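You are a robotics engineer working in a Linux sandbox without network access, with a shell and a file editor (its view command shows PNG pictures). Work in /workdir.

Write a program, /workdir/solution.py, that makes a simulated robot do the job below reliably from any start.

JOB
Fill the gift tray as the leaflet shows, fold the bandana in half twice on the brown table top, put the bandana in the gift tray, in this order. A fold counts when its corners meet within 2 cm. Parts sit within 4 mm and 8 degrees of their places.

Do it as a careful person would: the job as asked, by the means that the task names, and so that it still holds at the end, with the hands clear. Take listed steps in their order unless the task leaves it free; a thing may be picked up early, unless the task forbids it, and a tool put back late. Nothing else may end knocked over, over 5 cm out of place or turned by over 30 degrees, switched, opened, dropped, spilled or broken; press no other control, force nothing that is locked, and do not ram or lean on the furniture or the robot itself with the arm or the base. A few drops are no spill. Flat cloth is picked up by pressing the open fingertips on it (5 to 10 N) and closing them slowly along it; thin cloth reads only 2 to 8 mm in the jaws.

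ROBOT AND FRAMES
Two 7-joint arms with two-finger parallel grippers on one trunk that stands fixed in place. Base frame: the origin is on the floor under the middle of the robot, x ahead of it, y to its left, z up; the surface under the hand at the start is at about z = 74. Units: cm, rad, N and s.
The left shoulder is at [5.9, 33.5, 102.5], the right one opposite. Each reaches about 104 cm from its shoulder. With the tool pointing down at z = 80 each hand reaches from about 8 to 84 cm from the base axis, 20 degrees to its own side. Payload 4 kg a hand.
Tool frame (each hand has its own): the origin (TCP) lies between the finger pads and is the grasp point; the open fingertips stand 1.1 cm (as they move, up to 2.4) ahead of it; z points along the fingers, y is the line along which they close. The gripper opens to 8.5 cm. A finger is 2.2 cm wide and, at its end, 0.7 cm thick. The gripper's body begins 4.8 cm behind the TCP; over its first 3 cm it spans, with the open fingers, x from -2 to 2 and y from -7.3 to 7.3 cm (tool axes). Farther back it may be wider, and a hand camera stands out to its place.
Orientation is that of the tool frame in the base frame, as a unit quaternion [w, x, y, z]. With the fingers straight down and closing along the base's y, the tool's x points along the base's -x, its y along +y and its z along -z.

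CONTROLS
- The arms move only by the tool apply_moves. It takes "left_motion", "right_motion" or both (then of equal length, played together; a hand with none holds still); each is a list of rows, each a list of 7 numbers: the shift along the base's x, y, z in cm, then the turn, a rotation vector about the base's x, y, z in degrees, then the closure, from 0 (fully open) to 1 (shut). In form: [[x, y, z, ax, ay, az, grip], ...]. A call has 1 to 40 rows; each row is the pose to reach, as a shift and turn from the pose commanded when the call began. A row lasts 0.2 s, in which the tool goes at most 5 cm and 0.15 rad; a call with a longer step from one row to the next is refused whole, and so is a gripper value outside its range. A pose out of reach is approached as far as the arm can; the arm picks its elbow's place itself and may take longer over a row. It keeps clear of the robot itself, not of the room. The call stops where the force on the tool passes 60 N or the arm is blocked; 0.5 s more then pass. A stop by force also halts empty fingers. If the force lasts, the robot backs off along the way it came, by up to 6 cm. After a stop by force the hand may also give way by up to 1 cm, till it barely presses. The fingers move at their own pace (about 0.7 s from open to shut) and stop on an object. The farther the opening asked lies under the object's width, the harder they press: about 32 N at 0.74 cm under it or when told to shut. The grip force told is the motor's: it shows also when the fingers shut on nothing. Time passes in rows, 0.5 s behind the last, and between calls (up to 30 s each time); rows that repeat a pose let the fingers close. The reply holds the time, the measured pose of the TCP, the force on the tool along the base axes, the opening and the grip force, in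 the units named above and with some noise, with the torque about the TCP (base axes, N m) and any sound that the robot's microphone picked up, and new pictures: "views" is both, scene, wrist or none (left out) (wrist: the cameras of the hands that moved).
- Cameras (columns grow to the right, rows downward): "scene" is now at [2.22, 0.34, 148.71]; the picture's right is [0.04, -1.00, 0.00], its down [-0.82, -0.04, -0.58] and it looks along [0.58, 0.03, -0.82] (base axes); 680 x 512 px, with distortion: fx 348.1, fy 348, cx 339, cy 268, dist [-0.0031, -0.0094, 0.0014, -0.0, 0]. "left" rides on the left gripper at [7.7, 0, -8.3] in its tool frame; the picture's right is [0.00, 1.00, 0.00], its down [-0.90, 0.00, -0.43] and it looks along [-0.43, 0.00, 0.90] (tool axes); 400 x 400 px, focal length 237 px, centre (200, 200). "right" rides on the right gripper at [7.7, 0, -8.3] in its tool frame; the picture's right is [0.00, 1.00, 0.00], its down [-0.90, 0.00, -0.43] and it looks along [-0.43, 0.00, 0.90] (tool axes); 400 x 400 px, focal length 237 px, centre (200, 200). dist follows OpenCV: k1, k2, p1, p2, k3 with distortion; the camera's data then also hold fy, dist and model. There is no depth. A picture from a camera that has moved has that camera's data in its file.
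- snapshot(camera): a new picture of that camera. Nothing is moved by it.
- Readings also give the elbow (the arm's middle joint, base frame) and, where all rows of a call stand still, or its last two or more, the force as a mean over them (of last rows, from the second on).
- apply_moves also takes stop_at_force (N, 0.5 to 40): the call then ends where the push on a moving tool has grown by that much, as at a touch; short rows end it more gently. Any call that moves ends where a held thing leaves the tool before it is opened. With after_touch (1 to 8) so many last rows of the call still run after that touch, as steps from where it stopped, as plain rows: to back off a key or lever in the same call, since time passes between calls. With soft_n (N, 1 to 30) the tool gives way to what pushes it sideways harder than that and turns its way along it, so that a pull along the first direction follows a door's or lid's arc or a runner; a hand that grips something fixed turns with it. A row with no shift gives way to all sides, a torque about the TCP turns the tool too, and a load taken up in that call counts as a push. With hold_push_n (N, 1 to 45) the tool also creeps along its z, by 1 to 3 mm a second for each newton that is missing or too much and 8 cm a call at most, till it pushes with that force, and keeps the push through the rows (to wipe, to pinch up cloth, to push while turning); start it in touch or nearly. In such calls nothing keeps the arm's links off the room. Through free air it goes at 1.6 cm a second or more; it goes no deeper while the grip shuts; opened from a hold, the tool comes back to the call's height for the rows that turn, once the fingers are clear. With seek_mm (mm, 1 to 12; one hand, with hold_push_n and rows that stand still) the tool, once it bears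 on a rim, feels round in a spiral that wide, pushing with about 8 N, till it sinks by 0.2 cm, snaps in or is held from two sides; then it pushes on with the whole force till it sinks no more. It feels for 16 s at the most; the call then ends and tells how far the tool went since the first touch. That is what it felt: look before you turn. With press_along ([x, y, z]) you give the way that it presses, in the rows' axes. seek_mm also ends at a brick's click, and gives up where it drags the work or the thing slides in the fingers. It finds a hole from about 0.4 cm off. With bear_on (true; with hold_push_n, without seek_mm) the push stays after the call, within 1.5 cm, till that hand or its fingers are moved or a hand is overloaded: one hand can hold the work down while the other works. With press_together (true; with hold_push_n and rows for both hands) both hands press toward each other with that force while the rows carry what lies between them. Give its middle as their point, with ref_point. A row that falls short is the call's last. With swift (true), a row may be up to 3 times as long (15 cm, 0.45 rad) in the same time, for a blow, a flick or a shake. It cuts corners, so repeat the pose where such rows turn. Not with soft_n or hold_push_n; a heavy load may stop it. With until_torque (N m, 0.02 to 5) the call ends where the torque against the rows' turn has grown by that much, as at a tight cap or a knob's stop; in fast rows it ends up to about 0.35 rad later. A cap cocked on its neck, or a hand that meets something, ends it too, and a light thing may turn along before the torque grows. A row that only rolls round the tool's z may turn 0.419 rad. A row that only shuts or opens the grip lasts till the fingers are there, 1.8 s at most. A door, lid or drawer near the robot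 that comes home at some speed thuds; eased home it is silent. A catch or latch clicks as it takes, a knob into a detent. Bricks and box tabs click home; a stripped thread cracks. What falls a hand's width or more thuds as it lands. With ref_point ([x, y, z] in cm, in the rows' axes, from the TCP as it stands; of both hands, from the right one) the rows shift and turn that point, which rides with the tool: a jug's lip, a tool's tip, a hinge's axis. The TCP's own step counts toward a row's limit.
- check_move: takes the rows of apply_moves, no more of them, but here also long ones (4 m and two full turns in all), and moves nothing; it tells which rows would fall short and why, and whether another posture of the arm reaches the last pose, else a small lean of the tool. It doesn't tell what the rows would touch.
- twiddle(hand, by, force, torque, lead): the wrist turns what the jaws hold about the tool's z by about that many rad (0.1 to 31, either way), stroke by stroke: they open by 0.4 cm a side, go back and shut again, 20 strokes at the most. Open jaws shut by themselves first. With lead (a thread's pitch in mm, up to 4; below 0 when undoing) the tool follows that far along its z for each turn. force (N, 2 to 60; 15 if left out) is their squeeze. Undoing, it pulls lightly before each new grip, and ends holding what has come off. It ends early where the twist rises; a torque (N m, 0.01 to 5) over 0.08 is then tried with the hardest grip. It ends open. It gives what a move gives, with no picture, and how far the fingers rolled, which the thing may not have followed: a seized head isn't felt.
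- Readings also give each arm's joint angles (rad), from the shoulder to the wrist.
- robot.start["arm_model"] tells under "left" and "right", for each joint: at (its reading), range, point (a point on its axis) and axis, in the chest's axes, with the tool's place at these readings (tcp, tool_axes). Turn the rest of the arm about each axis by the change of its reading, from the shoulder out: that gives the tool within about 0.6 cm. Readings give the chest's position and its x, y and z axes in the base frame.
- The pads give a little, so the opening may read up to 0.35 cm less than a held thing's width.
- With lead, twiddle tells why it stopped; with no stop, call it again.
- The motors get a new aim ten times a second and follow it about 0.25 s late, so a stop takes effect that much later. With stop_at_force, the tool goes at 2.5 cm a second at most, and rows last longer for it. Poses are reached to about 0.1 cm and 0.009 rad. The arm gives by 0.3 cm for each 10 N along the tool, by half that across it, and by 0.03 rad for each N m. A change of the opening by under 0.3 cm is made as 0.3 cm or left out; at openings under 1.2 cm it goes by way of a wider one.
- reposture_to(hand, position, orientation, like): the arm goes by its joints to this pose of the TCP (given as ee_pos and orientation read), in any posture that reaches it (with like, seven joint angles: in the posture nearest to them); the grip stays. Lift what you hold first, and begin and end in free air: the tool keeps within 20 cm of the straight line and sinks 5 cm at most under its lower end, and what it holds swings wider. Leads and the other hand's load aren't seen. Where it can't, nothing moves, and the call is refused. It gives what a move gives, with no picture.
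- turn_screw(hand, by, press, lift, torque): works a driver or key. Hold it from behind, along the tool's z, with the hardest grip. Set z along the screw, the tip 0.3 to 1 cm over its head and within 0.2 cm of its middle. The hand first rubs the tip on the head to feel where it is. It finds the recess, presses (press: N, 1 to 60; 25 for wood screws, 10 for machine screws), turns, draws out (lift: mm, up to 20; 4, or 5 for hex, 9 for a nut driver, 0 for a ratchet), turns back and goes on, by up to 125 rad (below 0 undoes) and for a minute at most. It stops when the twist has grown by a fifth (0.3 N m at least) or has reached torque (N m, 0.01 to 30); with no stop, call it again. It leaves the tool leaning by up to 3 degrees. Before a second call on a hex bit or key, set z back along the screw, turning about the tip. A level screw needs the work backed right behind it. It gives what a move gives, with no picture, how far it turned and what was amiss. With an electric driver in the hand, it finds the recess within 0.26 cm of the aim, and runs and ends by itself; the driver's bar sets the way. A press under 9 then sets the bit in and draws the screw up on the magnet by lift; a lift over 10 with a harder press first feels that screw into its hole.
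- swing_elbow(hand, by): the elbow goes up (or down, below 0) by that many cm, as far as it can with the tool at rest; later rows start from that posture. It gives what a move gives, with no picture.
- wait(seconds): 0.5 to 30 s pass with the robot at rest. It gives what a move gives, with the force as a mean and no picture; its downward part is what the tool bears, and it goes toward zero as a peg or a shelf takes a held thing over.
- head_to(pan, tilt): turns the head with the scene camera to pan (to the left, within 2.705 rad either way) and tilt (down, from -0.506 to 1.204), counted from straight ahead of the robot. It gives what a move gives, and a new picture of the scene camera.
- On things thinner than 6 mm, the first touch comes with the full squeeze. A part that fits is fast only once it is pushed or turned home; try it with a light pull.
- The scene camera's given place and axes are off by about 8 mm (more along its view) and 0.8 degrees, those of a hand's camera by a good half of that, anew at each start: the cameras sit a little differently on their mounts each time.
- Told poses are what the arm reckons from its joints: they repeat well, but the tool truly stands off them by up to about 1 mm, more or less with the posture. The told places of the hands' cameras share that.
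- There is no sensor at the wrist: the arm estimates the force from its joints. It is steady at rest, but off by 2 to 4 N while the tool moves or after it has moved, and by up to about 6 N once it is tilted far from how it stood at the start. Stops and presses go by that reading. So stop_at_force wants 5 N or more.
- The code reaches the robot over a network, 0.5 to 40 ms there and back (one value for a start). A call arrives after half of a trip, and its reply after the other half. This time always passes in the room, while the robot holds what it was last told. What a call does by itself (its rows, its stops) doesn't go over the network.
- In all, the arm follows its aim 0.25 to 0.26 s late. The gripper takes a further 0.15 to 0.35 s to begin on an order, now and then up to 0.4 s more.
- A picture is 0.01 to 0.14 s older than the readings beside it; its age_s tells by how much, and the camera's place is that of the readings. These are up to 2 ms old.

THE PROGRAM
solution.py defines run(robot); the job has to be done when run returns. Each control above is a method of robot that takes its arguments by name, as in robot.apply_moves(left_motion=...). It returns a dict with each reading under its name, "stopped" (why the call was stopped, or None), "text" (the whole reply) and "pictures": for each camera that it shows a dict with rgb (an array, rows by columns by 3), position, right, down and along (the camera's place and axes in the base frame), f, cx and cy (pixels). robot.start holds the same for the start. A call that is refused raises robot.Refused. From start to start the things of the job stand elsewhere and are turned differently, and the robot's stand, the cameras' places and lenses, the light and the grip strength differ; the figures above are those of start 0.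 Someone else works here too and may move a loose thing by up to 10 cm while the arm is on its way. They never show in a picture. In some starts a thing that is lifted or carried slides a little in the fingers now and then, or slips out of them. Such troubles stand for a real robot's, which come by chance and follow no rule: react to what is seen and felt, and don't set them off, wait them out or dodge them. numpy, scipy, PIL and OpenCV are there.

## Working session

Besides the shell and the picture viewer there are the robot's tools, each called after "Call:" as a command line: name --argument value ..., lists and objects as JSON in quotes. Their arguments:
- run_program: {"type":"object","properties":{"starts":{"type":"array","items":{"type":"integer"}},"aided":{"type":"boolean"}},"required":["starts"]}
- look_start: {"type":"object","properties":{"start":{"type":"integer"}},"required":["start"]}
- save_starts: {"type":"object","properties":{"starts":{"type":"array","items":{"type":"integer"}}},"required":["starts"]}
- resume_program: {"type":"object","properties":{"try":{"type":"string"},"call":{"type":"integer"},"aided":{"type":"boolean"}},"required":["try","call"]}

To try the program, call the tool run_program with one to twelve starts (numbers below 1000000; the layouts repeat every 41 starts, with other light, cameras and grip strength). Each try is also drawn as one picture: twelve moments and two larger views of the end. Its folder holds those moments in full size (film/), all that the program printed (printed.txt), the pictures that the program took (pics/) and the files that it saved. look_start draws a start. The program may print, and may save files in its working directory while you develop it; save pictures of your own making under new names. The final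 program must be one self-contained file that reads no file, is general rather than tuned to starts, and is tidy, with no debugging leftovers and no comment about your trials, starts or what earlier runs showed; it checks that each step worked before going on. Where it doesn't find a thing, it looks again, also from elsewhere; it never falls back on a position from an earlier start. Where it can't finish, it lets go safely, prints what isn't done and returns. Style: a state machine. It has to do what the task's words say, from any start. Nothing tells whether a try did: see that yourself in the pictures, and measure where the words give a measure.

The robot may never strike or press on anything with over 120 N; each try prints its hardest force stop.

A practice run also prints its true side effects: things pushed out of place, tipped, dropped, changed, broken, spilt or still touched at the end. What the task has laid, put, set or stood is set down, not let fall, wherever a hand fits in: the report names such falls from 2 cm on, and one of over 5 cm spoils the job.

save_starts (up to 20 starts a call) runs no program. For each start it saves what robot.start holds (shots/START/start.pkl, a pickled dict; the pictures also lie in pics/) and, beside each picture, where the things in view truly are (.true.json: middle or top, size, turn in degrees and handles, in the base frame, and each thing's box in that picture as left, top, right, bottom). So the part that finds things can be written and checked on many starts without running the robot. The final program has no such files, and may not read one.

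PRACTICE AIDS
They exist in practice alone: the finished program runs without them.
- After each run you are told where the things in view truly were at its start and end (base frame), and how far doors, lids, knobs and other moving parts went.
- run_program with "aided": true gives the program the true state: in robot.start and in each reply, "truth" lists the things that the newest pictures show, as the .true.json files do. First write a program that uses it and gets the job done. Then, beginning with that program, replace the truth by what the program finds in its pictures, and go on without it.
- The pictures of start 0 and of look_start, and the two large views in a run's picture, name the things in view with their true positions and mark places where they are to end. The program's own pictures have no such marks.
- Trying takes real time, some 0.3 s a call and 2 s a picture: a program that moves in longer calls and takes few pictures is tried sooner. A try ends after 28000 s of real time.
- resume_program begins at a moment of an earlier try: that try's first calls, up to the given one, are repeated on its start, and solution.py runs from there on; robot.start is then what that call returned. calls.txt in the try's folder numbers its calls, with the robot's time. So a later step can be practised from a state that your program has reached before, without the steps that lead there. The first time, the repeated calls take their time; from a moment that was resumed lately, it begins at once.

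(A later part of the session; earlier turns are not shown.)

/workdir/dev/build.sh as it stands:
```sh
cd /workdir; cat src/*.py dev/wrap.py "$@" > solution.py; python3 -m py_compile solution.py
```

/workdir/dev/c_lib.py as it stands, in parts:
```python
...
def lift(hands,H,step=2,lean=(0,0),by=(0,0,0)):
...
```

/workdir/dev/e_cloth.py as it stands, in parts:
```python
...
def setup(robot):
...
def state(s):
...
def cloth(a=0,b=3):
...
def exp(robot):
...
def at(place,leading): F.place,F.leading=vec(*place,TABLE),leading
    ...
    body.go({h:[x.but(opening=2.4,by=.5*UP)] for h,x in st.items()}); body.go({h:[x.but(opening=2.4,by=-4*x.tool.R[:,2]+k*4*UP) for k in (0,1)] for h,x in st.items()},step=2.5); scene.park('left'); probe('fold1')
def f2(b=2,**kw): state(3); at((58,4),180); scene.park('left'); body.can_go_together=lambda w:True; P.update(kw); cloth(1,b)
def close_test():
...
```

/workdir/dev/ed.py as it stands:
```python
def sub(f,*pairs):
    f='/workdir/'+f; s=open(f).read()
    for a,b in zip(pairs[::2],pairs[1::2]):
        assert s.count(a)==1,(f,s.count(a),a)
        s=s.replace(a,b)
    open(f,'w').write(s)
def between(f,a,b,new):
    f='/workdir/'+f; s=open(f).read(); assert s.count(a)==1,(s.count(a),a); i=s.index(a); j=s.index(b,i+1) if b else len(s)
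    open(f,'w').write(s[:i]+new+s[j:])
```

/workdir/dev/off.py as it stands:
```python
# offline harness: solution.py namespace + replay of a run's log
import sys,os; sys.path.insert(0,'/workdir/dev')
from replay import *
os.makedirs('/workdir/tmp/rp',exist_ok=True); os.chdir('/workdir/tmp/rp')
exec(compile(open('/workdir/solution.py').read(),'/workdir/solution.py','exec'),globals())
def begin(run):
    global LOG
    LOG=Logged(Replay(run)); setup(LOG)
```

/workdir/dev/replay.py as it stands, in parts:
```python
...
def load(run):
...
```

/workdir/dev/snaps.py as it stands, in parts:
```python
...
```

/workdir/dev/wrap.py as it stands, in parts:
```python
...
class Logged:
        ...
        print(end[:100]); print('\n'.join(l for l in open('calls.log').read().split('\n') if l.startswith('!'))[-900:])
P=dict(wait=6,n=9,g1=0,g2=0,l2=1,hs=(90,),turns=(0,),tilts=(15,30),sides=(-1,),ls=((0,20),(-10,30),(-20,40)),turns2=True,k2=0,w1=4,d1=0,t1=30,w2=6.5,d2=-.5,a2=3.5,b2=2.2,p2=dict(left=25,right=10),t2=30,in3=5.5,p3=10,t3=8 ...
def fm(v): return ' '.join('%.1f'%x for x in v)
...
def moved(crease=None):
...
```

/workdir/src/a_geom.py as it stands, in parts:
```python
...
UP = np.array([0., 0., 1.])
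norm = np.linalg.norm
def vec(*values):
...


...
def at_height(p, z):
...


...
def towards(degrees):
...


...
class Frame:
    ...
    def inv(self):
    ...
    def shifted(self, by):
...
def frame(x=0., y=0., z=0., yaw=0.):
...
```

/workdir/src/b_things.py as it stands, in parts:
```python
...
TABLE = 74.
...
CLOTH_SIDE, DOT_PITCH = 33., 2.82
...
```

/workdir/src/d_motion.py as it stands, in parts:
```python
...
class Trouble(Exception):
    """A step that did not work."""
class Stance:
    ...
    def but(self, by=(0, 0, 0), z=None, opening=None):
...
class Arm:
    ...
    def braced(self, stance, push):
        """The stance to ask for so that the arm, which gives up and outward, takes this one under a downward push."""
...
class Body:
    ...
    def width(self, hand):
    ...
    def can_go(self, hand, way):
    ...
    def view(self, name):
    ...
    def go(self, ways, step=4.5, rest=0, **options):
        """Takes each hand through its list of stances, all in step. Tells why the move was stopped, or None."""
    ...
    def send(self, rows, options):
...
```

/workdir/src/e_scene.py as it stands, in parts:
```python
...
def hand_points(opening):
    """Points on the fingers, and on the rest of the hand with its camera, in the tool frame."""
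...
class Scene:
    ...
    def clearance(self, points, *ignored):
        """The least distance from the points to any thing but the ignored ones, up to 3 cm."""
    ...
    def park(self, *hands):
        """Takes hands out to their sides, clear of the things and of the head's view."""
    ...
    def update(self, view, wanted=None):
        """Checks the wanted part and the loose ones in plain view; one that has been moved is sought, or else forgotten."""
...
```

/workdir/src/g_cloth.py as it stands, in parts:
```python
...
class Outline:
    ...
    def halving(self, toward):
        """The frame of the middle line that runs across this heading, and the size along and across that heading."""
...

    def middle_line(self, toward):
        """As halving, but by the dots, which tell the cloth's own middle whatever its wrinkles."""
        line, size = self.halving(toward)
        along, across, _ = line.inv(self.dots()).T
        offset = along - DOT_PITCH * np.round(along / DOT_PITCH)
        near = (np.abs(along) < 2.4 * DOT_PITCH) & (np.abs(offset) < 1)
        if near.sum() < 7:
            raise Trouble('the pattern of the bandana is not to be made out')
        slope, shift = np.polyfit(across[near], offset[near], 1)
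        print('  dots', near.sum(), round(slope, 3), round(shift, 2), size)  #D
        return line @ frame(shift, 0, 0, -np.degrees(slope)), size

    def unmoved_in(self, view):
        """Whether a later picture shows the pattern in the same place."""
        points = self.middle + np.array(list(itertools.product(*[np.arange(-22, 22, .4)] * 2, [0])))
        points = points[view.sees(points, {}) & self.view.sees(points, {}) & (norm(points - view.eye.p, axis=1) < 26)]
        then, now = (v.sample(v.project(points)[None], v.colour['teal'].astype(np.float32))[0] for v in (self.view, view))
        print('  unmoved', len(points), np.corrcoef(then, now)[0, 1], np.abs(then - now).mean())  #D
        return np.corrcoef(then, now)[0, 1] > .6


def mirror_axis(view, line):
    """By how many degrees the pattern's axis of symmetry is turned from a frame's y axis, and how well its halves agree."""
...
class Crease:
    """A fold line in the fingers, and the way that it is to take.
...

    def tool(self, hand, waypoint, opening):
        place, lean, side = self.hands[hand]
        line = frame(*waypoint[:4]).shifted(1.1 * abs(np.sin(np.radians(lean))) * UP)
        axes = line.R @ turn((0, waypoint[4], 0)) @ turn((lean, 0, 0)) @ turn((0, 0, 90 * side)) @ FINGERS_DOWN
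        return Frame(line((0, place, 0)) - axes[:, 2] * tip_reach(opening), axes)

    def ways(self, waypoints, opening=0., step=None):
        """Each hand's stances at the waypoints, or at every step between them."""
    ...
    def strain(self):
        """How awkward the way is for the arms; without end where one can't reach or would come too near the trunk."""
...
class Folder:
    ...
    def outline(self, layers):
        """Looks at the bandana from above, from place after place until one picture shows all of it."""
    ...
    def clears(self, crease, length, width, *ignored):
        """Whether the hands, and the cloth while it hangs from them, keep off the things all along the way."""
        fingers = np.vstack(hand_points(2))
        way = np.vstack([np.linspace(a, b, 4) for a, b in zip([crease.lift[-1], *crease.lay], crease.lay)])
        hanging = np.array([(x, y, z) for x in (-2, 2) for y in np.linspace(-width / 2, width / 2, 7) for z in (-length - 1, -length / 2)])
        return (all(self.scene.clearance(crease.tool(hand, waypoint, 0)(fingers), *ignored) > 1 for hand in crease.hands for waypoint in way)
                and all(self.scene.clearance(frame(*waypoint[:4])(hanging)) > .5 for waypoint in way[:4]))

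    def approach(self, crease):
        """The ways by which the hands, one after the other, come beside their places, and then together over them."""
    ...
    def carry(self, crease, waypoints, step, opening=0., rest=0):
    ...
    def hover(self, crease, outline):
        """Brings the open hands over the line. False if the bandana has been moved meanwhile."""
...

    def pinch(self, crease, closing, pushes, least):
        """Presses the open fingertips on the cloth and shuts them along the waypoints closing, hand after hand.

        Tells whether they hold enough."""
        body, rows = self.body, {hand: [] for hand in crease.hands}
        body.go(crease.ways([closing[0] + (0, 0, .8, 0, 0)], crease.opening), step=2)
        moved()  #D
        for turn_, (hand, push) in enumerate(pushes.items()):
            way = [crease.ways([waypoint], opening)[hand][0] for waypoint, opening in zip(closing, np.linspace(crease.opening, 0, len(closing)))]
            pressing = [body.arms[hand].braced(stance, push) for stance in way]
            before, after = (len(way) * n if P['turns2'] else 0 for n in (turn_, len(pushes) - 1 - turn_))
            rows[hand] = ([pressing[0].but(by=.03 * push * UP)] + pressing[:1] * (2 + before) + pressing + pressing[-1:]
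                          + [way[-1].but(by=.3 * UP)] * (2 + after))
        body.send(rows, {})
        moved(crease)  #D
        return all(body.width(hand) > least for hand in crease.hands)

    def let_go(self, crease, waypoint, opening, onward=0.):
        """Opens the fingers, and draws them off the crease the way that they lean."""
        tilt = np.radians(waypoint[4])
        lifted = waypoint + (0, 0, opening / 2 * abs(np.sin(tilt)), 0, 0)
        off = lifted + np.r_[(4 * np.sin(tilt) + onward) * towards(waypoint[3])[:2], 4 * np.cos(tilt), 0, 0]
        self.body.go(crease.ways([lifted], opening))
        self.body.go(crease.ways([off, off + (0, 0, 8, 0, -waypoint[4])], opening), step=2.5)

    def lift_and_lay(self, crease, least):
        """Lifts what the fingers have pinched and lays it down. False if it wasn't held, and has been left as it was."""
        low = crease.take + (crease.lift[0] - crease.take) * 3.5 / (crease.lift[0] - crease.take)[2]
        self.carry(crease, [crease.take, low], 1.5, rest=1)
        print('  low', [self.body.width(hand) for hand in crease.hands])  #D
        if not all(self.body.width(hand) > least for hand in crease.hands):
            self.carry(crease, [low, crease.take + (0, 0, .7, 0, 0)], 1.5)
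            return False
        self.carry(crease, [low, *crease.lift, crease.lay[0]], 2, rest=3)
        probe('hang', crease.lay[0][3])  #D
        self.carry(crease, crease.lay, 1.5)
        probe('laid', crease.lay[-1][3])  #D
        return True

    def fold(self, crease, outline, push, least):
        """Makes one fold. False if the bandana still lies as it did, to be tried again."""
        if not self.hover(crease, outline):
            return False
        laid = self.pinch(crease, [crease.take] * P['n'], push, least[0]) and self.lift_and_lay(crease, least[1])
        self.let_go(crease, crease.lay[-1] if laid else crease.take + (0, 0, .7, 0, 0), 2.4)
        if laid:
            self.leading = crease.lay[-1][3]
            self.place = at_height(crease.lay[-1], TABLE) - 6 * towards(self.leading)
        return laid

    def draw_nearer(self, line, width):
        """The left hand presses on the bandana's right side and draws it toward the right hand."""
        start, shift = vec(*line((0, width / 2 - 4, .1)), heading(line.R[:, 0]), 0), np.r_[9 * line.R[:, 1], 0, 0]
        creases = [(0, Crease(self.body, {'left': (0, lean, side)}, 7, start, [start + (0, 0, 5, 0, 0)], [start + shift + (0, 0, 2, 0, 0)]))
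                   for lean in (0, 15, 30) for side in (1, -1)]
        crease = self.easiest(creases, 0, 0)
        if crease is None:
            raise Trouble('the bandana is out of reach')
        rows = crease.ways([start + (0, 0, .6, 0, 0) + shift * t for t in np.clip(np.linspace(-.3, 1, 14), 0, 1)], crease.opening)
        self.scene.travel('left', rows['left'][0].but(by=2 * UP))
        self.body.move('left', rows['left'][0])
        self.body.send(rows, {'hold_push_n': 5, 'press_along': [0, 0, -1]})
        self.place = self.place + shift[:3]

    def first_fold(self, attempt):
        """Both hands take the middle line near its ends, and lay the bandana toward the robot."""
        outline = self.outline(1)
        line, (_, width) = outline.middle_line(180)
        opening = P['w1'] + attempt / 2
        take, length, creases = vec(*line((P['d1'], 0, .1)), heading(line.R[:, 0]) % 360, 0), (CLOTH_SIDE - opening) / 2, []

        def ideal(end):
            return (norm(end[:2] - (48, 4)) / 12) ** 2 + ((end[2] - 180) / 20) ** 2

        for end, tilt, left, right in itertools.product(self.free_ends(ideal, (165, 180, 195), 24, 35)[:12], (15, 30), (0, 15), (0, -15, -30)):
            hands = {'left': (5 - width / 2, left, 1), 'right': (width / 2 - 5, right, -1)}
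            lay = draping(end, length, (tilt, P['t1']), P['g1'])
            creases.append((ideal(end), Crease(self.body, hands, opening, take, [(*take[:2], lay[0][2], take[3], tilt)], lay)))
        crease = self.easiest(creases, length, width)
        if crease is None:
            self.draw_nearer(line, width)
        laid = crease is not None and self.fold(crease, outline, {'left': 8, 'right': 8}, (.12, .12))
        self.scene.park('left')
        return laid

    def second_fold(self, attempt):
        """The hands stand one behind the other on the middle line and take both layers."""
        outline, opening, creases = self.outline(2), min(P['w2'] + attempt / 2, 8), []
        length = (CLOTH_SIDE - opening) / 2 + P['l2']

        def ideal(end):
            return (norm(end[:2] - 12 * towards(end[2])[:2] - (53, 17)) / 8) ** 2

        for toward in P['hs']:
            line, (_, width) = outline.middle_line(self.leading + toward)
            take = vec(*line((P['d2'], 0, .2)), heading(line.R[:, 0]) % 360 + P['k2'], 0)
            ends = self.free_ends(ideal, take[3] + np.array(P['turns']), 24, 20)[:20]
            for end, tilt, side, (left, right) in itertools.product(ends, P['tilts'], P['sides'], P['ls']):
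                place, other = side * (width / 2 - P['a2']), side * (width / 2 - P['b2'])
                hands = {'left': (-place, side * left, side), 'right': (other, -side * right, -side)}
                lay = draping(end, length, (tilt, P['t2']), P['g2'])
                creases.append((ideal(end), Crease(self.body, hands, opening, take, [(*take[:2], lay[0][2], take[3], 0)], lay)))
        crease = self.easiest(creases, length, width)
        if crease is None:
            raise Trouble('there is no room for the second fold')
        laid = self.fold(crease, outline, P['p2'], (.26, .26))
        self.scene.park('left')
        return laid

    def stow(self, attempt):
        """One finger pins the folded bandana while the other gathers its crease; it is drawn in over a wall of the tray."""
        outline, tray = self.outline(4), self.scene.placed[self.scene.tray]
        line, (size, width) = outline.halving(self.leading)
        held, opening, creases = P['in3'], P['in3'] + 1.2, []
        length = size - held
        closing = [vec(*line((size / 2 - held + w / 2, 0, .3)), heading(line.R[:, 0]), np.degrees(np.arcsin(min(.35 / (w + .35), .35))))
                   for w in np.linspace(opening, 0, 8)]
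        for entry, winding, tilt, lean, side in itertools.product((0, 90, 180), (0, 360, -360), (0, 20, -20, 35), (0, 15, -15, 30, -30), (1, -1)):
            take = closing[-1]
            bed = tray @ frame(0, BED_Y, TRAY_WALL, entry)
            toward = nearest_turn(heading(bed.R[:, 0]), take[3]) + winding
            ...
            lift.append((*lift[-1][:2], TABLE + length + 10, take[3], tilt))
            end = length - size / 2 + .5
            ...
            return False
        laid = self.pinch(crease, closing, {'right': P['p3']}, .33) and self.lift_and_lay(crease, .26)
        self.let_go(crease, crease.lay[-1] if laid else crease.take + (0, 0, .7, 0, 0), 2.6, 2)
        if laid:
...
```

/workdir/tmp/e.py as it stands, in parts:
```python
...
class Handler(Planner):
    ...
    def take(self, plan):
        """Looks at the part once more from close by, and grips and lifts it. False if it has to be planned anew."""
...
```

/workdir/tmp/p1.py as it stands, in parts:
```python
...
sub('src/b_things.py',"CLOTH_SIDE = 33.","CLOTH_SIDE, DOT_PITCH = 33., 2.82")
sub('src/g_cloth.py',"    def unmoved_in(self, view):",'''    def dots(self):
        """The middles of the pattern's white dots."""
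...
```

View /workdir/tmp/m.png

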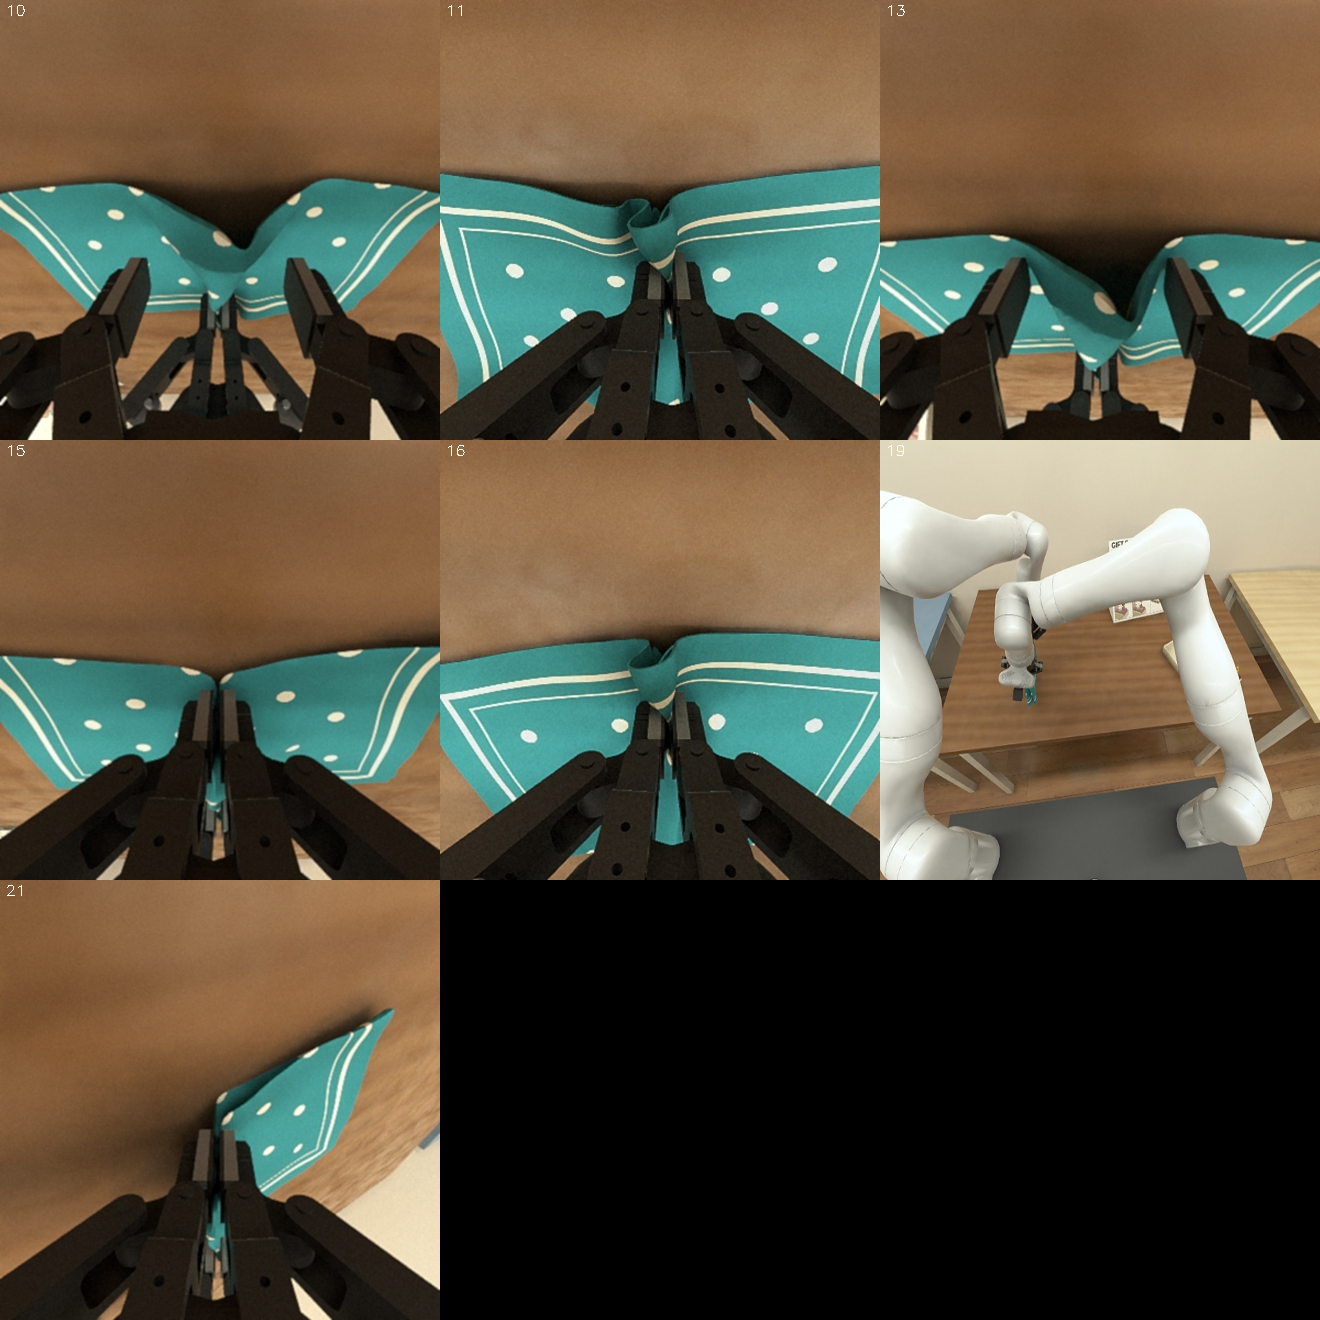

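```bash
cd /workdir; python3 - <<'EOF'
exec(open('dev/ed.py').read())
f='src/g_cloth.py'
between(f,'    def middle_line(self, toward):','    def unmoved_in(','''    def middle_line(self, toward, span):
        """As halving, but through the cloth's own middle at two places span apart, which the dots tell whatever its wrinkles.

        Also tells how much slack lies between these places."""
        line, size = self.halving(toward)
        dots = line.inv(self.dots())[:, :2]
        offsets, strays = dots - DOT_PITCH * np.round(dots / DOT_PITCH), []
        for place in (-span / 2, span / 2):
            weights = np.exp(-(norm(dots - (0, place), axis=1) / 8) ** 2) * (np.abs(offsets[:, 0]) < 1.1)
            if (weights > .25).sum() < 4:
                raise Trouble('the pattern of the bandana is not to be made out')
            strays.append(np.polyfit(dots[:, 1] - place, offsets, 1, w=weights)[1])
        (shift, _), (skew, slack) = np.mean(strays, 0), strays[0] - strays[1]
        print('  dots', len(dots), np.array(strays).ravel(), size)  #D
        return line @ frame(shift, 0, 0, np.degrees(skew / span)), size[1], slack

''')
sub(f,'''    def tool(self, hand, waypoint, opening):
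        place, lean, side = self.hands[hand]''','''    def only(self, hand):
        return Crease(self.body, {hand: self.hands[hand]}, self.opening, self.take, self.lift, self.lay)

    def spread(self, by):
        self.hands = {hand: (place + np.sign(place) * by / 2, lean, side) for hand, (place, lean, side) in self.hands.items()}

    def swing(self, hand, angle):
        """Turns the line where it is taken about one hand's place."""
        place = self.hands[hand][0]
        self.take = vec(*(frame(*self.take[:4]) @ frame(0, place, 0, angle))((0, -place, 0)), self.take[3] + angle, 0)

    def tool(self, hand, waypoint, opening):
        place, lean, side = self.hands[hand]''')
between(f,'    def pinch(self, crease','    def let_go(','''    def pinch(self, crease, pushes, closing=None):
        """Presses the open fingertips on the cloth and shuts them slowly, along the waypoints closing if there are any."""
        body, rows = self.body, {}
        closing = closing or [crease.take] * P['n']
        body.go(crease.ways([closing[0] + (0, 0, .8, 0, 0)], crease.opening), step=2)
        moved()  #D
        for hand, push in pushes.items():
            way = [crease.ways([waypoint], opening)[hand][0] for waypoint, opening in zip(closing, np.linspace(crease.opening, 0, len(closing)))]
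            pressing = [body.arms[hand].braced(stance, push) for stance in way]
            before = P['lag'] * (hand == 'right')  #D
            after = P['lag'] - before  #D
            rows[hand] = ([pressing[0].but(by=.03 * push * UP)] + pressing[:1] * (2 + before) + pressing + pressing[-1:] * (1 + after)
                          + [way[-1].but(by=.3 * UP)] * 2)
        body.send(rows, {})
        moved(crease)  #D

    def holds(self, crease, least, most=9.):
        return all(least < self.body.width(hand) < most for hand in crease.hands)

''')
between(f,'    def fold(self, crease','    def draw_nearer(','''    def finish(self, crease, held, least):
        """Lays the fold if it is held, lets go and takes the left hand away. Tells whether the fold was laid."""
        laid = held and self.lift_and_lay(crease, least)
        self.let_go(crease, crease.lay[-1] if laid else crease.take + (0, 0, .7, 0, 0), 2.4)
        self.scene.park('left')
        if laid:
            self.leading = crease.lay[-1][3]
            self.place = at_height(crease.lay[-1], TABLE) - 6 * towards(self.leading)
        return laid

''')
sub(f,"        if not all(self.body.width(hand) > least for hand in crease.hands):\n            self.carry(crease, [low, crease.take","        if not self.holds(crease, least):\n            self.carry(crease, [low, crease.take",
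"        line, (_, width) = outline.middle_line(180)\n","        line, width, slack = outline.middle_line(180, 8 * DOT_PITCH)\n        place = 4 * DOT_PITCH - slack / 2\n",
"{'left': (5 - width / 2, left, 1), 'right': (width / 2 - 5, right, -1)}","{'left': (-place, left, 1), 'right': (place, right, -1)}",
'''        laid = crease is not None and self.fold(crease, outline, {'left': 8, 'right': 8}, (.12, .12))
        self.scene.park('left')
        return laid
''','''        if crease is None or not self.hover(crease, outline):
            self.scene.park('left')
            return False
        self.pinch(crease, {'left': 8, 'right': 8})
        crease.spread(slack + P['s1'])
        return self.finish(crease, self.holds(crease, .12), .12)
''',
"line, (_, width) = outline.middle_line(self.leading + toward)","line, width, _ = outline.middle_line(self.leading + toward, 9)",
'''        laid = self.fold(crease, outline, P['p2'], (.26, .26))
        self.scene.park('left')
        return laid
''','''        if not self.hover(crease, outline):
            self.scene.park('left')
            return False
        if P['seq']:
            self.pinch(crease.only('left'), {'left': P['p2']['left']})
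            crease.swing('left', P['sw'] * mirror_axis(self.body.view('left'), frame(*crease.take[:4]).shifted(.2 * UP))[0])
            crease.opening = P['wr']
            self.pinch(crease.only('right'), {'right': P['p2']['right']})
        else:
            self.pinch(crease, P['p2'])
        print('! mirror %.1f %.2f' % mirror_axis(self.body.view('left'), frame(*crease.take[:4]).shifted(.2 * UP)))  #D
        crease.spread(P['s2'])
        return self.finish(crease, self.holds(crease, .26, .7), .26)
''',
"laid = self.pinch(crease, closing, {'right': P['p3']}, .33) and self.lift_and_lay(crease, .26)","self.pinch(crease, {'right': P['p3']}, closing)\n        laid = self.holds(crease, .33) and self.lift_and_lay(crease, .26)")
sub('dev/wrap.py',"P=dict(wait=6,","P=dict(lag=0,s1=0,s2=0,seq=False,sw=1,wr=6.5,wait=6,")
EOF
cat >> dev/e_cloth.py <<'EOF'
def f1(s=3,b=1,**kw): state(s); body.can_go_together=lambda w:True; P.update(kw); cloth(0,b); F.outline(2)
EOF
sh dev/build.sh dev/e_cloth.py; echo "f1()" > tmp/queue.txt
```

```text
(no output)
```

Call:
resume_program --try "017_start3" --call 199 --aided true

```text
start 3: the program ran to its end; ended at 385 s after 23 calls; force stops 0; side effects: none; picture: runs/079_start3/film.png
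truly, at the start (base frame, cm): gift tray middle [53.8, -55.0, 75.5], turned 113.0 degrees; divider bar middle [66.0, -17.8, 75.8], turned -89.0 degrees; velvet insert middle [73.2, -14.7, 77.3], turned 86.0 degrees; yellow miniature middle [43.3, -34.6, 76.5], turned -137.0 degrees; green miniature middle [50.1, -20.1, 76.5], turned -103.0 degrees; blue miniature middle [50.8, -27.3, 76.5], turned -113.0 degrees; pink miniature middle [54.1, -16.8, 76.5], turned 137.0 degrees; hand cream pot middle [56.7, -23.3, 75.6], turned 67.0 degrees; gold scarf ring middle [56.0, -31.5, 74.7], turned -102.0 degrees; silver scarf ring middle [60.9, -17.7, 74.7], turned 17.0 degrees; bandana middle [53.4, 17.0, 74.2], its own corners [[33.7, 28.6, 74.2], [41.2, -2.3, 74.1], [73.1, 4.5, 74.3], [65.8, 36.7, 74.1]], 94% lying open; brown table top top [70.5, -13.0, 74.0], turned -90.0 degrees; gift tray top [57.3, -53.5, 74.4], turned 113.0 degrees
truly, at the end (base frame, cm): gift tray middle [53.5, -55.5, 75.5], turned 113.0 degrees; divider bar middle [47.3, -58.1, 76.2], turned -67.0 degrees; velvet insert middle [43.5, -59.6, 77.7], turned 113.0 degrees; yellow miniature middle [46.6, -67.2, 79.1], turned 113.0 degrees; green miniature middle [45.4, -64.3, 79.1], turned 112.0 degrees; blue miniature middle [44.3, -61.5, 79.1], turned 113.0 degrees; pink miniature middle [43.1, -58.5, 79.1], turned 113.0 degrees; hand cream pot middle [41.6, -55.2, 78.2], turned 121.0 degrees; gold scarf ring middle [40.3, -51.9, 78.9], turned -102.0 degrees; bandana middle [58.1, 4.5, 74.2], its own corners [[65.7, 21.1, 74.1], [65.9, -11.9, 74.2], [66.1, -12.3, 74.5], [66.3, 21.1, 74.2]], 50% lying open; brown table top top [70.5, -13.0, 74.0], turned -90.0 degrees
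ok
! job f1()
! crease 2.7 [-10.67   0.     1.  ] [10.67  0.   -1.  ] [ 53.51  16.61 193.33] [ 51.   4. 180.]
! pinch at 16.5 16.3 -16.3 -16.6 in 1.7 1.4 1.5 1.5 tilt -0.23 w 0.21 0.21
! hang pairs 1.8(1.8 0.1 0.1) 2.3(2.3 -0.3 0.3) top 91.7 0.21 0.21
! laid pairs 0.5(0.2 -0.4 0.3) 0.7(0.7 0.0 0.1) top 76.3 0.21 0.21
! first_fold pairs 0.5(0.2 -0.4 0.3) 0.6(0.6 0.0 0.1) top 75.3
```

```bash
cd /workdir; grep -v '^[0-9]' runs/079_start3/calls.log | grep -v '^!' ; tail -8 runs/079_start3/calls.txt; python3 dev/snaps.py 079_start3 4 1
```

```text
  outline False 1035 [33.85 29.7  40.65 -2.58 73.53  4.34 66.74 36.63]
  outline True 1029 [34.41 27.52 41.57 -1.46 73.24  4.11 65.83 36.49]
  dots 41 [ 0.25  0.16  0.26 -1.06] [32.37 31.53]
  unmoved 2847 0.88588435834845 0.07770225
  low [0.21, 0.21]
  outline True 554 [ 49.51 -12.15  65.92 -12.47  66.21  20.82  49.41  20.92]
215 371.4 s snapshot
216 372.7 s apply_moves
217 375.5 s apply_moves
218 376.4 s apply_moves
219 382.1 s reposture_to
220 382.2 s snapshot
221 385.4 s apply_moves
222 385.4 s snapshot
```

View /workdir/tmp/m.png

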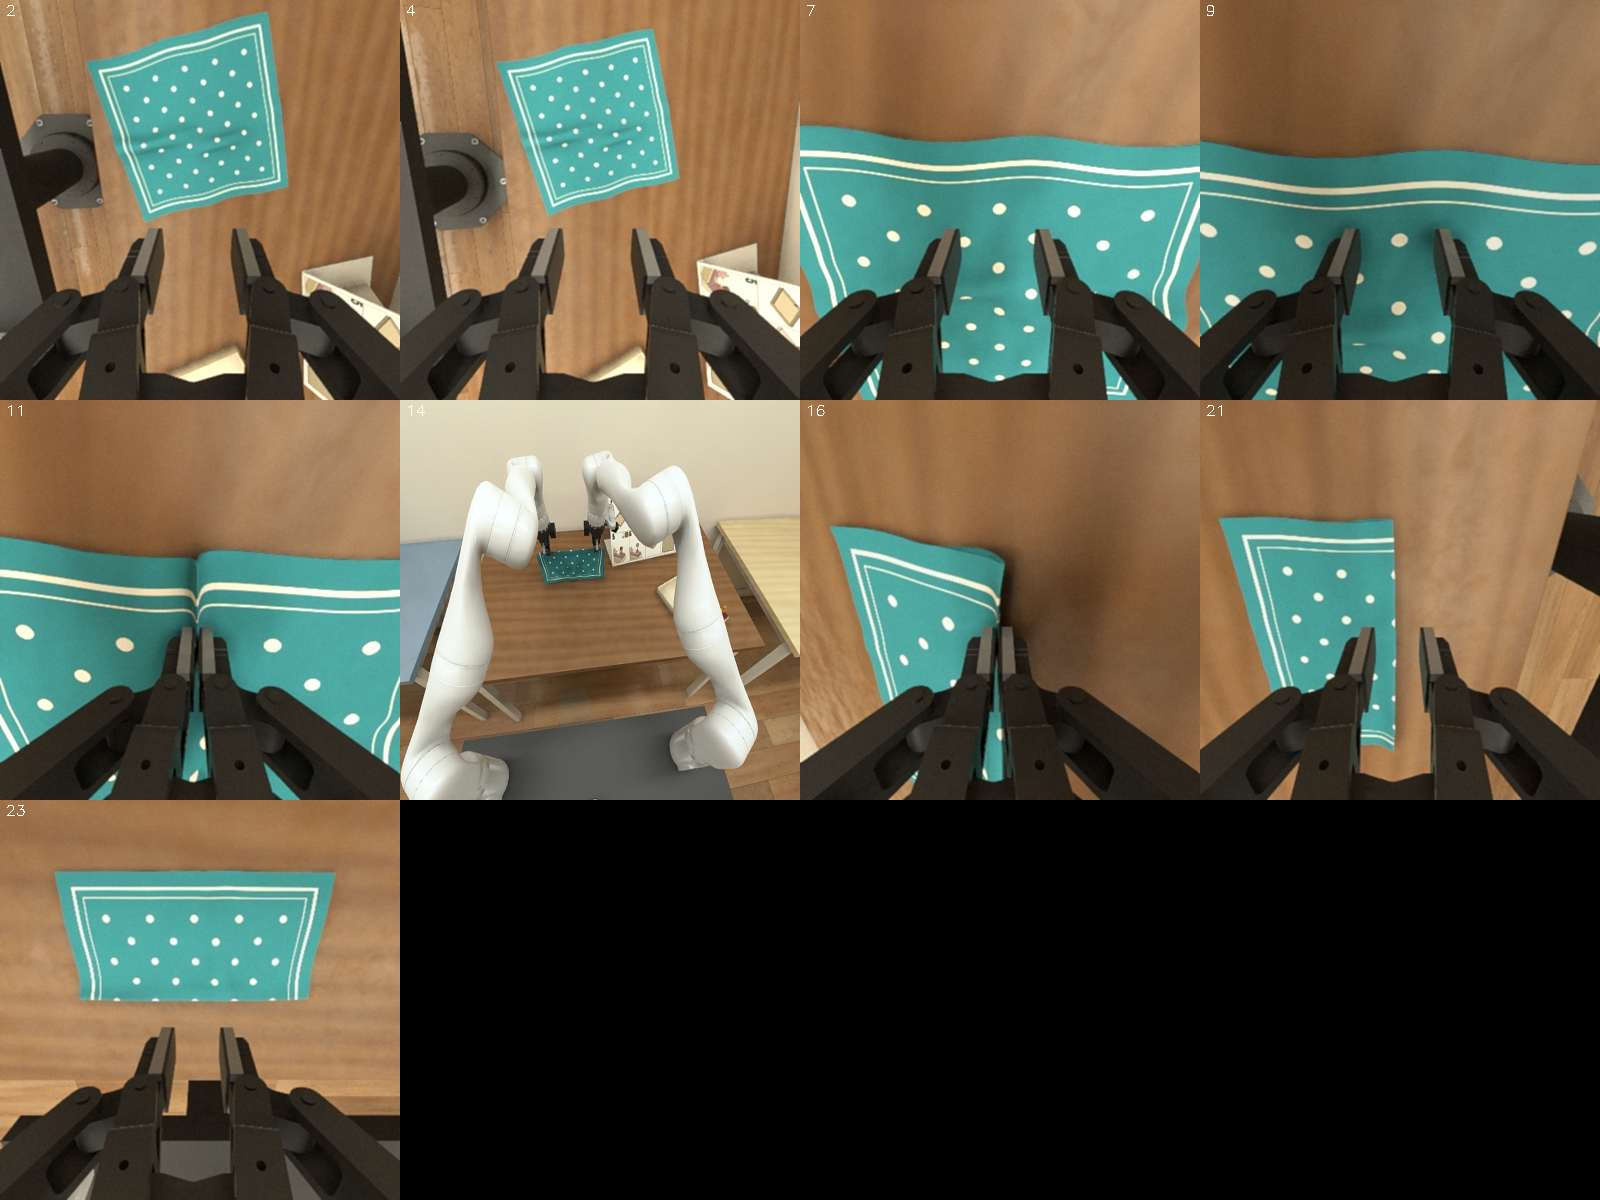

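```bash
cd /workdir; sed -i "s/^def f2(b=2,\*\*kw): state(3); at((58,4),180); scene.park('left');/def f2(b=2,**kw): state(3); at((58,4),180);/" dev/e_cloth.py; sed -i "s/ls=((0,20),(-10,30),(-20,40))/ls=((0,25),(-10,35),(-20,45))/; s/a2=3.5,b2=2.2/a2=3.6,b2=3.4/" dev/wrap.py; sh dev/build.sh dev/e_cloth.py; cat > tmp/queue.txt <<'EOF'
f2()
f2(lag=2,p2=dict(left=25,right=15))
f2(seq=True)
EOF
```

```text
(no output)
```

Call:
resume_program --try "079_start3" --call 220 --aided true

```text
start 3: the program ran to its end; ended at 430 s after 20 calls; force stops 0; side effects: none; picture: runs/080_start3/film.png
truly, at the start (base frame, cm): gift tray middle [53.8, -55.0, 75.5], turned 113.0 degrees; divider bar middle [66.0, -17.8, 75.8], turned -89.0 degrees; velvet insert middle [73.2, -14.7, 77.3], turned 86.0 degrees; yellow miniature middle [43.3, -34.6, 76.5], turned -137.0 degrees; green miniature middle [50.1, -20.1, 76.5], turned -103.0 degrees; blue miniature middle [50.8, -27.3, 76.5], turned -113.0 degrees; pink miniature middle [54.1, -16.8, 76.5], turned 137.0 degrees; hand cream pot middle [56.7, -23.3, 75.6], turned 67.0 degrees; gold scarf ring middle [56.0, -31.5, 74.7], turned -102.0 degrees; silver scarf ring middle [60.9, -17.7, 74.7], turned 17.0 degrees; bandana middle [53.4, 17.0, 74.2], its own corners [[33.7, 28.6, 74.2], [41.2, -2.3, 74.1], [73.1, 4.5, 74.3], [65.8, 36.7, 74.1]], 94% lying open; brown table top top [70.5, -13.0, 74.0], turned -90.0 degrees; gift tray top [57.3, -53.5, 74.4], turned 113.0 degrees
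truly, at the end (base frame, cm): gift tray middle [53.5, -55.5, 75.5], turned 113.0 degrees; divider bar middle [47.3, -58.1, 76.2], turned -67.0 degrees; velvet insert middle [43.5, -59.6, 77.7], turned 113.0 degrees; yellow miniature middle [46.6, -67.2, 79.1], turned 113.0 degrees; green miniature middle [45.4, -64.3, 79.1], turned 112.0 degrees; blue miniature middle [44.3, -61.5, 79.1], turned 113.0 degrees; pink miniature middle [43.1, -58.5, 79.1], turned 113.0 degrees; hand cream pot middle [41.6, -55.2, 78.2], turned 121.0 degrees; gold scarf ring middle [40.3, -51.9, 78.9], turned -102.0 degrees; silver scarf ring middle [40.3, -52.0, 80.4], turned 15.0 degrees; bandana middle [54.3, 13.4, 74.4], its own corners [[61.7, 21.8, 74.4], [62.4, 21.5, 74.1], [62.9, 20.8, 74.1], [62.1, 21.7, 74.6]], 26% lying open; brown table top top [70.5, -13.0, 74.0], turned -90.0 degrees; gift tray top [57.0, -54.0, 74.4], turned 113.0 degrees
ok
! job f2()
! crease 4.2 [ 4.73  0.   -1.  ] [-4.93 25.    1.  ] [ 57.75   4.97 270.19] [ 54.     8.   270.19]
! pinch at -16.1 16.9 17.3 -16.1 in 2.2 3.0 3.3 2.3 tilt -0.08 w 0.39 0.44
! mirror 1.8 0.92
! hang 2.0 al 0.1 -0.3 -0.8 1.1 sd 0.5 0.1 -0.4 -0.2 z -0.1 -0.3 -0.2 0.5 top 92.7 0.39 0.39
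! laid 1.5 al 0.3 0.1 -0.6 0.2 sd 0.5 -0.1 -0.7 0.2 top 77.5 0.39 0.39
! second_fold 1.6 al 0.4 0.0 -0.7 0.3 sd 0.6 -0.1 -0.6 0.2 top 76.2
```

Call:
resume_program --try "079_start3" --call 220 --aided true

```text
start 3: the program ran to its end; ended at 437 s after 20 calls; force stops 0; side effects: none; picture: runs/081_start3/film.png
truly, at the start (base frame, cm): gift tray middle [53.8, -55.0, 75.5], turned 113.0 degrees; divider bar middle [66.0, -17.8, 75.8], turned -89.0 degrees; velvet insert middle [73.2, -14.7, 77.3], turned 86.0 degrees; yellow miniature middle [43.3, -34.6, 76.5], turned -137.0 degrees; green miniature middle [50.1, -20.1, 76.5], turned -103.0 degrees; blue miniature middle [50.8, -27.3, 76.5], turned -113.0 degrees; pink miniature middle [54.1, -16.8, 76.5], turned 137.0 degrees; hand cream pot middle [56.7, -23.3, 75.6], turned 67.0 degrees; gold scarf ring middle [56.0, -31.5, 74.7], turned -102.0 degrees; silver scarf ring middle [60.9, -17.7, 74.7], turned 17.0 degrees; bandana middle [53.4, 17.0, 74.2], its own corners [[33.7, 28.6, 74.2], [41.2, -2.3, 74.1], [73.1, 4.5, 74.3], [65.8, 36.7, 74.1]], 94% lying open; brown table top top [70.5, -13.0, 74.0], turned -90.0 degrees; gift tray top [57.3, -53.5, 74.4], turned 113.0 degrees
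truly, at the end (base frame, cm): gift tray middle [53.5, -55.5, 75.5], turned 113.0 degrees; divider bar middle [47.3, -58.1, 76.2], turned -67.0 degrees; velvet insert middle [43.5, -59.6, 77.7], turned 113.0 degrees; yellow miniature middle [46.6, -67.2, 79.1], turned 113.0 degrees; green miniature middle [45.4, -64.3, 79.1], turned 112.0 degrees; blue miniature middle [44.3, -61.5, 79.1], turned 113.0 degrees; pink miniature middle [43.1, -58.5, 79.1], turned 113.0 degrees; hand cream pot middle [41.6, -55.2, 78.2], turned 121.0 degrees; gold scarf ring middle [40.3, -51.9, 78.9], turned -102.0 degrees; silver scarf ring middle [40.3, -52.0, 80.4], turned 15.0 degrees; bandana middle [54.4, 13.6, 74.4], its own corners [[62.2, 21.8, 74.2], [62.3, 21.6, 74.1], [62.7, 21.0, 74.1], [62.6, 21.7, 74.6]], 26% lying open; brown table top top [70.5, -13.0, 74.0], turned -90.0 degrees; gift tray top [57.0, -54.0, 74.4], turned 113.0 degrees
ok
! job f2(lag=2,p2=dict(left=25,right=15))
! crease 4.2 [ 4.74  0.   -1.  ] [-4.94 25.    1.  ] [ 57.76   4.96 270.25] [ 54.     8.   270.25]
! pinch at -16.1 16.9 17.3 -16.1 in 2.2 2.9 3.1 2.4 tilt -0.00 w 0.36 0.39
! mirror -0.8 0.94
! hang 1.7 al 0.2 0.0 -0.9 0.6 sd 0.3 0.0 -0.2 -0.2 z -0.1 -0.2 -0.2 0.5 top 92.5 0.36 0.39
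! laid 0.9 al 0.2 0.1 -0.5 0.2 sd 0.3 0.2 -0.3 -0.1 top 77.4 0.36 0.39
! second_fold 0.9 al 0.3 0.1 -0.5 0.2 sd 0.2 0.1 -0.2 -0.2 top 75.9
```

Call:
resume_program --try "079_start3" --call 220 --aided true

```text
start 3: the program ran to its end; ended at 443 s after 25 calls; force stops 0; side effects: none; picture: runs/082_start3/film.png
truly, at the start (base frame, cm): gift tray middle [53.8, -55.0, 75.5], turned 113.0 degrees; divider bar middle [66.0, -17.8, 75.8], turned -89.0 degrees; velvet insert middle [73.2, -14.7, 77.3], turned 86.0 degrees; yellow miniature middle [43.3, -34.6, 76.5], turned -137.0 degrees; green miniature middle [50.1, -20.1, 76.5], turned -103.0 degrees; blue miniature middle [50.8, -27.3, 76.5], turned -113.0 degrees; pink miniature middle [54.1, -16.8, 76.5], turned 137.0 degrees; hand cream pot middle [56.7, -23.3, 75.6], turned 67.0 degrees; gold scarf ring middle [56.0, -31.5, 74.7], turned -102.0 degrees; silver scarf ring middle [60.9, -17.7, 74.7], turned 17.0 degrees; bandana middle [53.4, 17.0, 74.2], its own corners [[33.7, 28.6, 74.2], [41.2, -2.3, 74.1], [73.1, 4.5, 74.3], [65.8, 36.7, 74.1]], 94% lying open; brown table top top [70.5, -13.0, 74.0], turned -90.0 degrees; gift tray top [57.3, -53.5, 74.4], turned 113.0 degrees
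truly, at the end (base frame, cm): gift tray middle [53.5, -55.5, 75.5], turned 113.0 degrees; divider bar middle [47.3, -58.1, 76.2], turned -67.0 degrees; velvet insert middle [43.5, -59.6, 77.7], turned 113.0 degrees; yellow miniature middle [46.6, -67.2, 79.1], turned 113.0 degrees; green miniature middle [45.4, -64.3, 79.1], turned 112.0 degrees; blue miniature middle [44.3, -61.5, 79.1], turned 113.0 degrees; pink miniature middle [43.1, -58.5, 79.1], turned 113.0 degrees; hand cream pot middle [41.6, -55.2, 78.2], turned 121.0 degrees; gold scarf ring middle [40.3, -51.9, 78.9], turned -102.0 degrees; silver scarf ring middle [40.3, -52.0, 80.4], turned 15.0 degrees; bandana middle [54.2, 13.1, 74.4], its own corners [[61.4, 21.9, 74.3], [61.6, 21.6, 74.2], [61.9, 21.3, 74.1], [61.5, 21.9, 74.6]], 25% lying open; brown table top top [70.5, -13.0, 74.0], turned -90.0 degrees; gift tray top [57.0, -54.0, 74.4], turned 113.0 degrees
ok
! job f2(seq=True)
! crease 4.2 [ 4.75  0.   -1.  ] [-4.95 25.    1.  ] [ 57.78   4.96 270.22] [ 54.     8.   270.22]
! pinch at -16.1 16.9 17.3 -16.1 in 3.1 3.4 3.8 3.5 tilt 0.18 w 0.39
! pinch at -13.1 13.4 13.4 -12.7 in -0.9 -0.8 -0.8 -1.2 tilt 0.15 w 0.47
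! mirror -0.1 0.97
! hang 2.9 al -0.2 -0.5 -1.0 1.8 sd 0.3 0.1 -0.1 -0.2 top 93.4 0.39 0.44
! laid 0.9 al 0.2 -0.0 -0.4 0.3 sd 0.2 0.0 -0.4 0.1 top 78.3 0.39 0.47
! second_fold 0.9 al 0.2 -0.1 -0.4 0.2 sd 0.2 0.0 -0.3 0.1 top 76.3
```

```bash
cd /workdir; tail -3 runs/081_start3/calls.txt; echo "state(3); at((54,13.5),270); cloth(2,3)" > tmp/queue.txt; cat > tmp/t.py <<'EOF'
exec(open('/workdir/dev/off.py').read())
L=load('081_start3'); last=[r for n,k,r in L if 'left_ee_pos' in r][-1]
class R0:
    Refused=Exception; start={**last,'truth':[]}
LOG=Logged(R0()); setup(LOG); state(3); at((54,13.5),270)
class O:
    def halving(s,t): return frame(54.4,13.5,TABLE,270.),vec(17,16.8)
F.outline=lambda n:O()
def easiest(creases,length,width,*ig):
    t=time.time(); ranked=sorted(((c+cr.strain(),cr) for c,cr in creases),key=lambda e:e[0]); print(len(ranked),sum(c<np.inf for c,_ in ranked),time.time()-t)
    for c,cr in ranked[:12]:
        fingers=np.vstack(hand_points(2)); way=np.vstack([np.linspace(a,b,4) for a,b in zip([cr.lift[-1],*cr.lay],cr.lay)])
        hanging = np.array([(x, y, z) for x in (-2, 2) for y in np.linspace(-width / 2, width / 2, 7) for z in (-length - 1, -length / 2)])
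        onward=cr.ways(np.vstack([cr.take,cr.lift,cr.lay])); ways={h:w+onward[h] for h,w in F.approach(cr).items()}
        print(round(c,1),cr.hands,cr.lay[0],min(scene.clearance(cr.tool('right',w,0)(fingers)) for w in way),min(scene.clearance(frame(*w[:4])(hanging)) for w in way[:4]),body.can_go('right',ways['right']))
F.easiest=easiest
F.stow(0)
EOF
python3 tmp/t.py 2>&1 | cut -c1-200 | head -16
```

```text
238 432.5 s apply_moves
239 436.5 s reposture_to
240 436.5 s snapshot
360 44 0.4678366184234619
1.2 {'right': (0, 0, -1)} [  70.9   -48.12   94.9  -157.     35.  ] 0.7477494590323546 3.0 False
1.2 {'right': (0, 0, -1)} [ 51.23 -40.17  94.9  -67.    35.  ] 0.7477494590323546 3.0 False
1.2 {'right': (0, 0, -1)} [ 51.23 -40.17  94.9  -67.    20.  ] 0.7477494590323546 3.0 False
1.3 {'right': (0, 0, -1)} [  70.9   -48.12   94.9  -157.     20.  ] 0.7477494590323546 3.0 False
1.7 {'right': (0, 15, -1)} [ 51.23 -40.17  94.9  -67.    20.  ] 0.7508165131233029 3.0 False
1.7 {'right': (0, 15, -1)} [  70.9   -48.12   94.9  -157.     20.  ] 0.7508165131233029 3.0 False
2.0 {'right': (0, 0, 1)} [  62.95  -67.78   94.9  -247.     35.  ] 0.7477494590323546 3.0 True
2.0 {'right': (0, 0, 1)} [  62.95  -67.78   94.9  -247.     20.  ] 0.7477494590323546 3.0 True
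2.2 {'right': (0, 15, -1)} [ 51.23 -40.17  94.9  -67.    35.  ] 0.7508165131233029 3.0 False
2.2 {'right': (0, 15, -1)} [  70.9   -48.12   94.9  -157.     35.  ] 0.7508165131233029 3.0 False
2.7 {'right': (0, 15, 1)} [  62.95  -67.78   94.9  -247.     20.  ] 0.7508165131233029 3.0 True
2.9 {'right': (0, 15, 1)} [  62.95  -67.78   94.9  -247.     35.  ] 0.7508165131233029 3.0 True
Traceback (most recent call last):
  File "/workdir/tmp/t.py", line 17, in <module>
    F.stow(0)
```

```bash
cd /workdir; python3 - <<'EOF'
exec(open('dev/ed.py').read())
sub('src/g_cloth.py',"(fingers), *ignored) > 1 for hand","(fingers), *ignored) > .6 for hand")
EOF
sh dev/build.sh dev/e_cloth.py; echo "state(3); at((54,13.5),270); cloth(2,3); F.outline(4)" > tmp/queue.txt
```

```text
(no output)
```

Call:
resume_program --try "081_start3" --call 240 --aided true

```text
start 3: the program ran to its end; ended at 480 s after 30 calls; force stops 0; side effects: none; picture: runs/083_start3/film.png
truly, at the start (base frame, cm): gift tray middle [53.8, -55.0, 75.5], turned 113.0 degrees; divider bar middle [66.0, -17.8, 75.8], turned -89.0 degrees; velvet insert middle [73.2, -14.7, 77.3], turned 86.0 degrees; yellow miniature middle [43.3, -34.6, 76.5], turned -137.0 degrees; green miniature middle [50.1, -20.1, 76.5], turned -103.0 degrees; blue miniature middle [50.8, -27.3, 76.5], turned -113.0 degrees; pink miniature middle [54.1, -16.8, 76.5], turned 137.0 degrees; hand cream pot middle [56.7, -23.3, 75.6], turned 67.0 degrees; gold scarf ring middle [56.0, -31.5, 74.7], turned -102.0 degrees; silver scarf ring middle [60.9, -17.7, 74.7], turned 17.0 degrees; bandana middle [53.4, 17.0, 74.2], its own corners [[33.7, 28.6, 74.2], [41.2, -2.3, 74.1], [73.1, 4.5, 74.3],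 [65.8, 36.7, 74.1]], 94% lying open; brown table top top [70.5, -13.0, 74.0], turned -90.0 degrees; gift tray top [57.3, -53.5, 74.4], turned 113.0 degrees
truly, at the end (base frame, cm): gift tray middle [53.5, -55.5, 75.5], turned 113.0 degrees; divider bar middle [47.3, -58.1, 76.2], turned -67.0 degrees; velvet insert middle [43.5, -59.6, 77.7], turned 113.0 degrees; yellow miniature middle [46.6, -67.2, 79.1], turned 113.0 degrees; blue miniature middle [44.3, -61.5, 79.1], turned 113.0 degrees; pink miniature middle [43.1, -58.5, 79.1], turned 113.0 degrees; hand cream pot middle [41.6, -55.2, 78.2], turned 121.0 degrees; gold scarf ring middle [40.3, -51.9, 78.9], turned -102.0 degrees; silver scarf ring middle [40.3, -52.0, 80.4], turned 15.0 degrees; bandana middle [57.3, -54.2, 75.1], its own corners [[53.5, -64.6, 74.7], [53.1, -64.5, 74.6], [52.7, -64.3, 74.5], [53.0, -64.6, 75.0]], 24% lying open; brown table top top [70.5, -13.0, 74.0], turned -90.0 degrees; gift tray top [57.0, -54.0, 74.4], turned 113.0 degrees; leaflet middle [91.6, -37.5, 87.3], turned -82.0 degrees
ok
! job state(3); at((54,13.5),270); cloth(2,3); F.outline(4)
! crease 2.0 [0 0 1] [ 54.38  10.64 -90.92] [  55.82  -50.99 -247.  ]
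! pinch at -11.3 -11.1 -10.5 -11.2 in -0.1 -0.1 -0.1 -0.1 tilt -20.07 w 0.47
! hang 1.2 al 0.2 0.0 -0.6 0.4 sd 0.5 0.1 -0.2 -0.5 top 97.3 0.47
! laid 0.8 al 0.2 0.1 -0.3 0.1 sd 0.3 0.1 -0.3 -0.1 top 78.5 0.47
! stow 0.9 al 0.3 0.0 -0.3 0.1 sd 0.4 0.0 -0.3 -0.1 top 77.9
```

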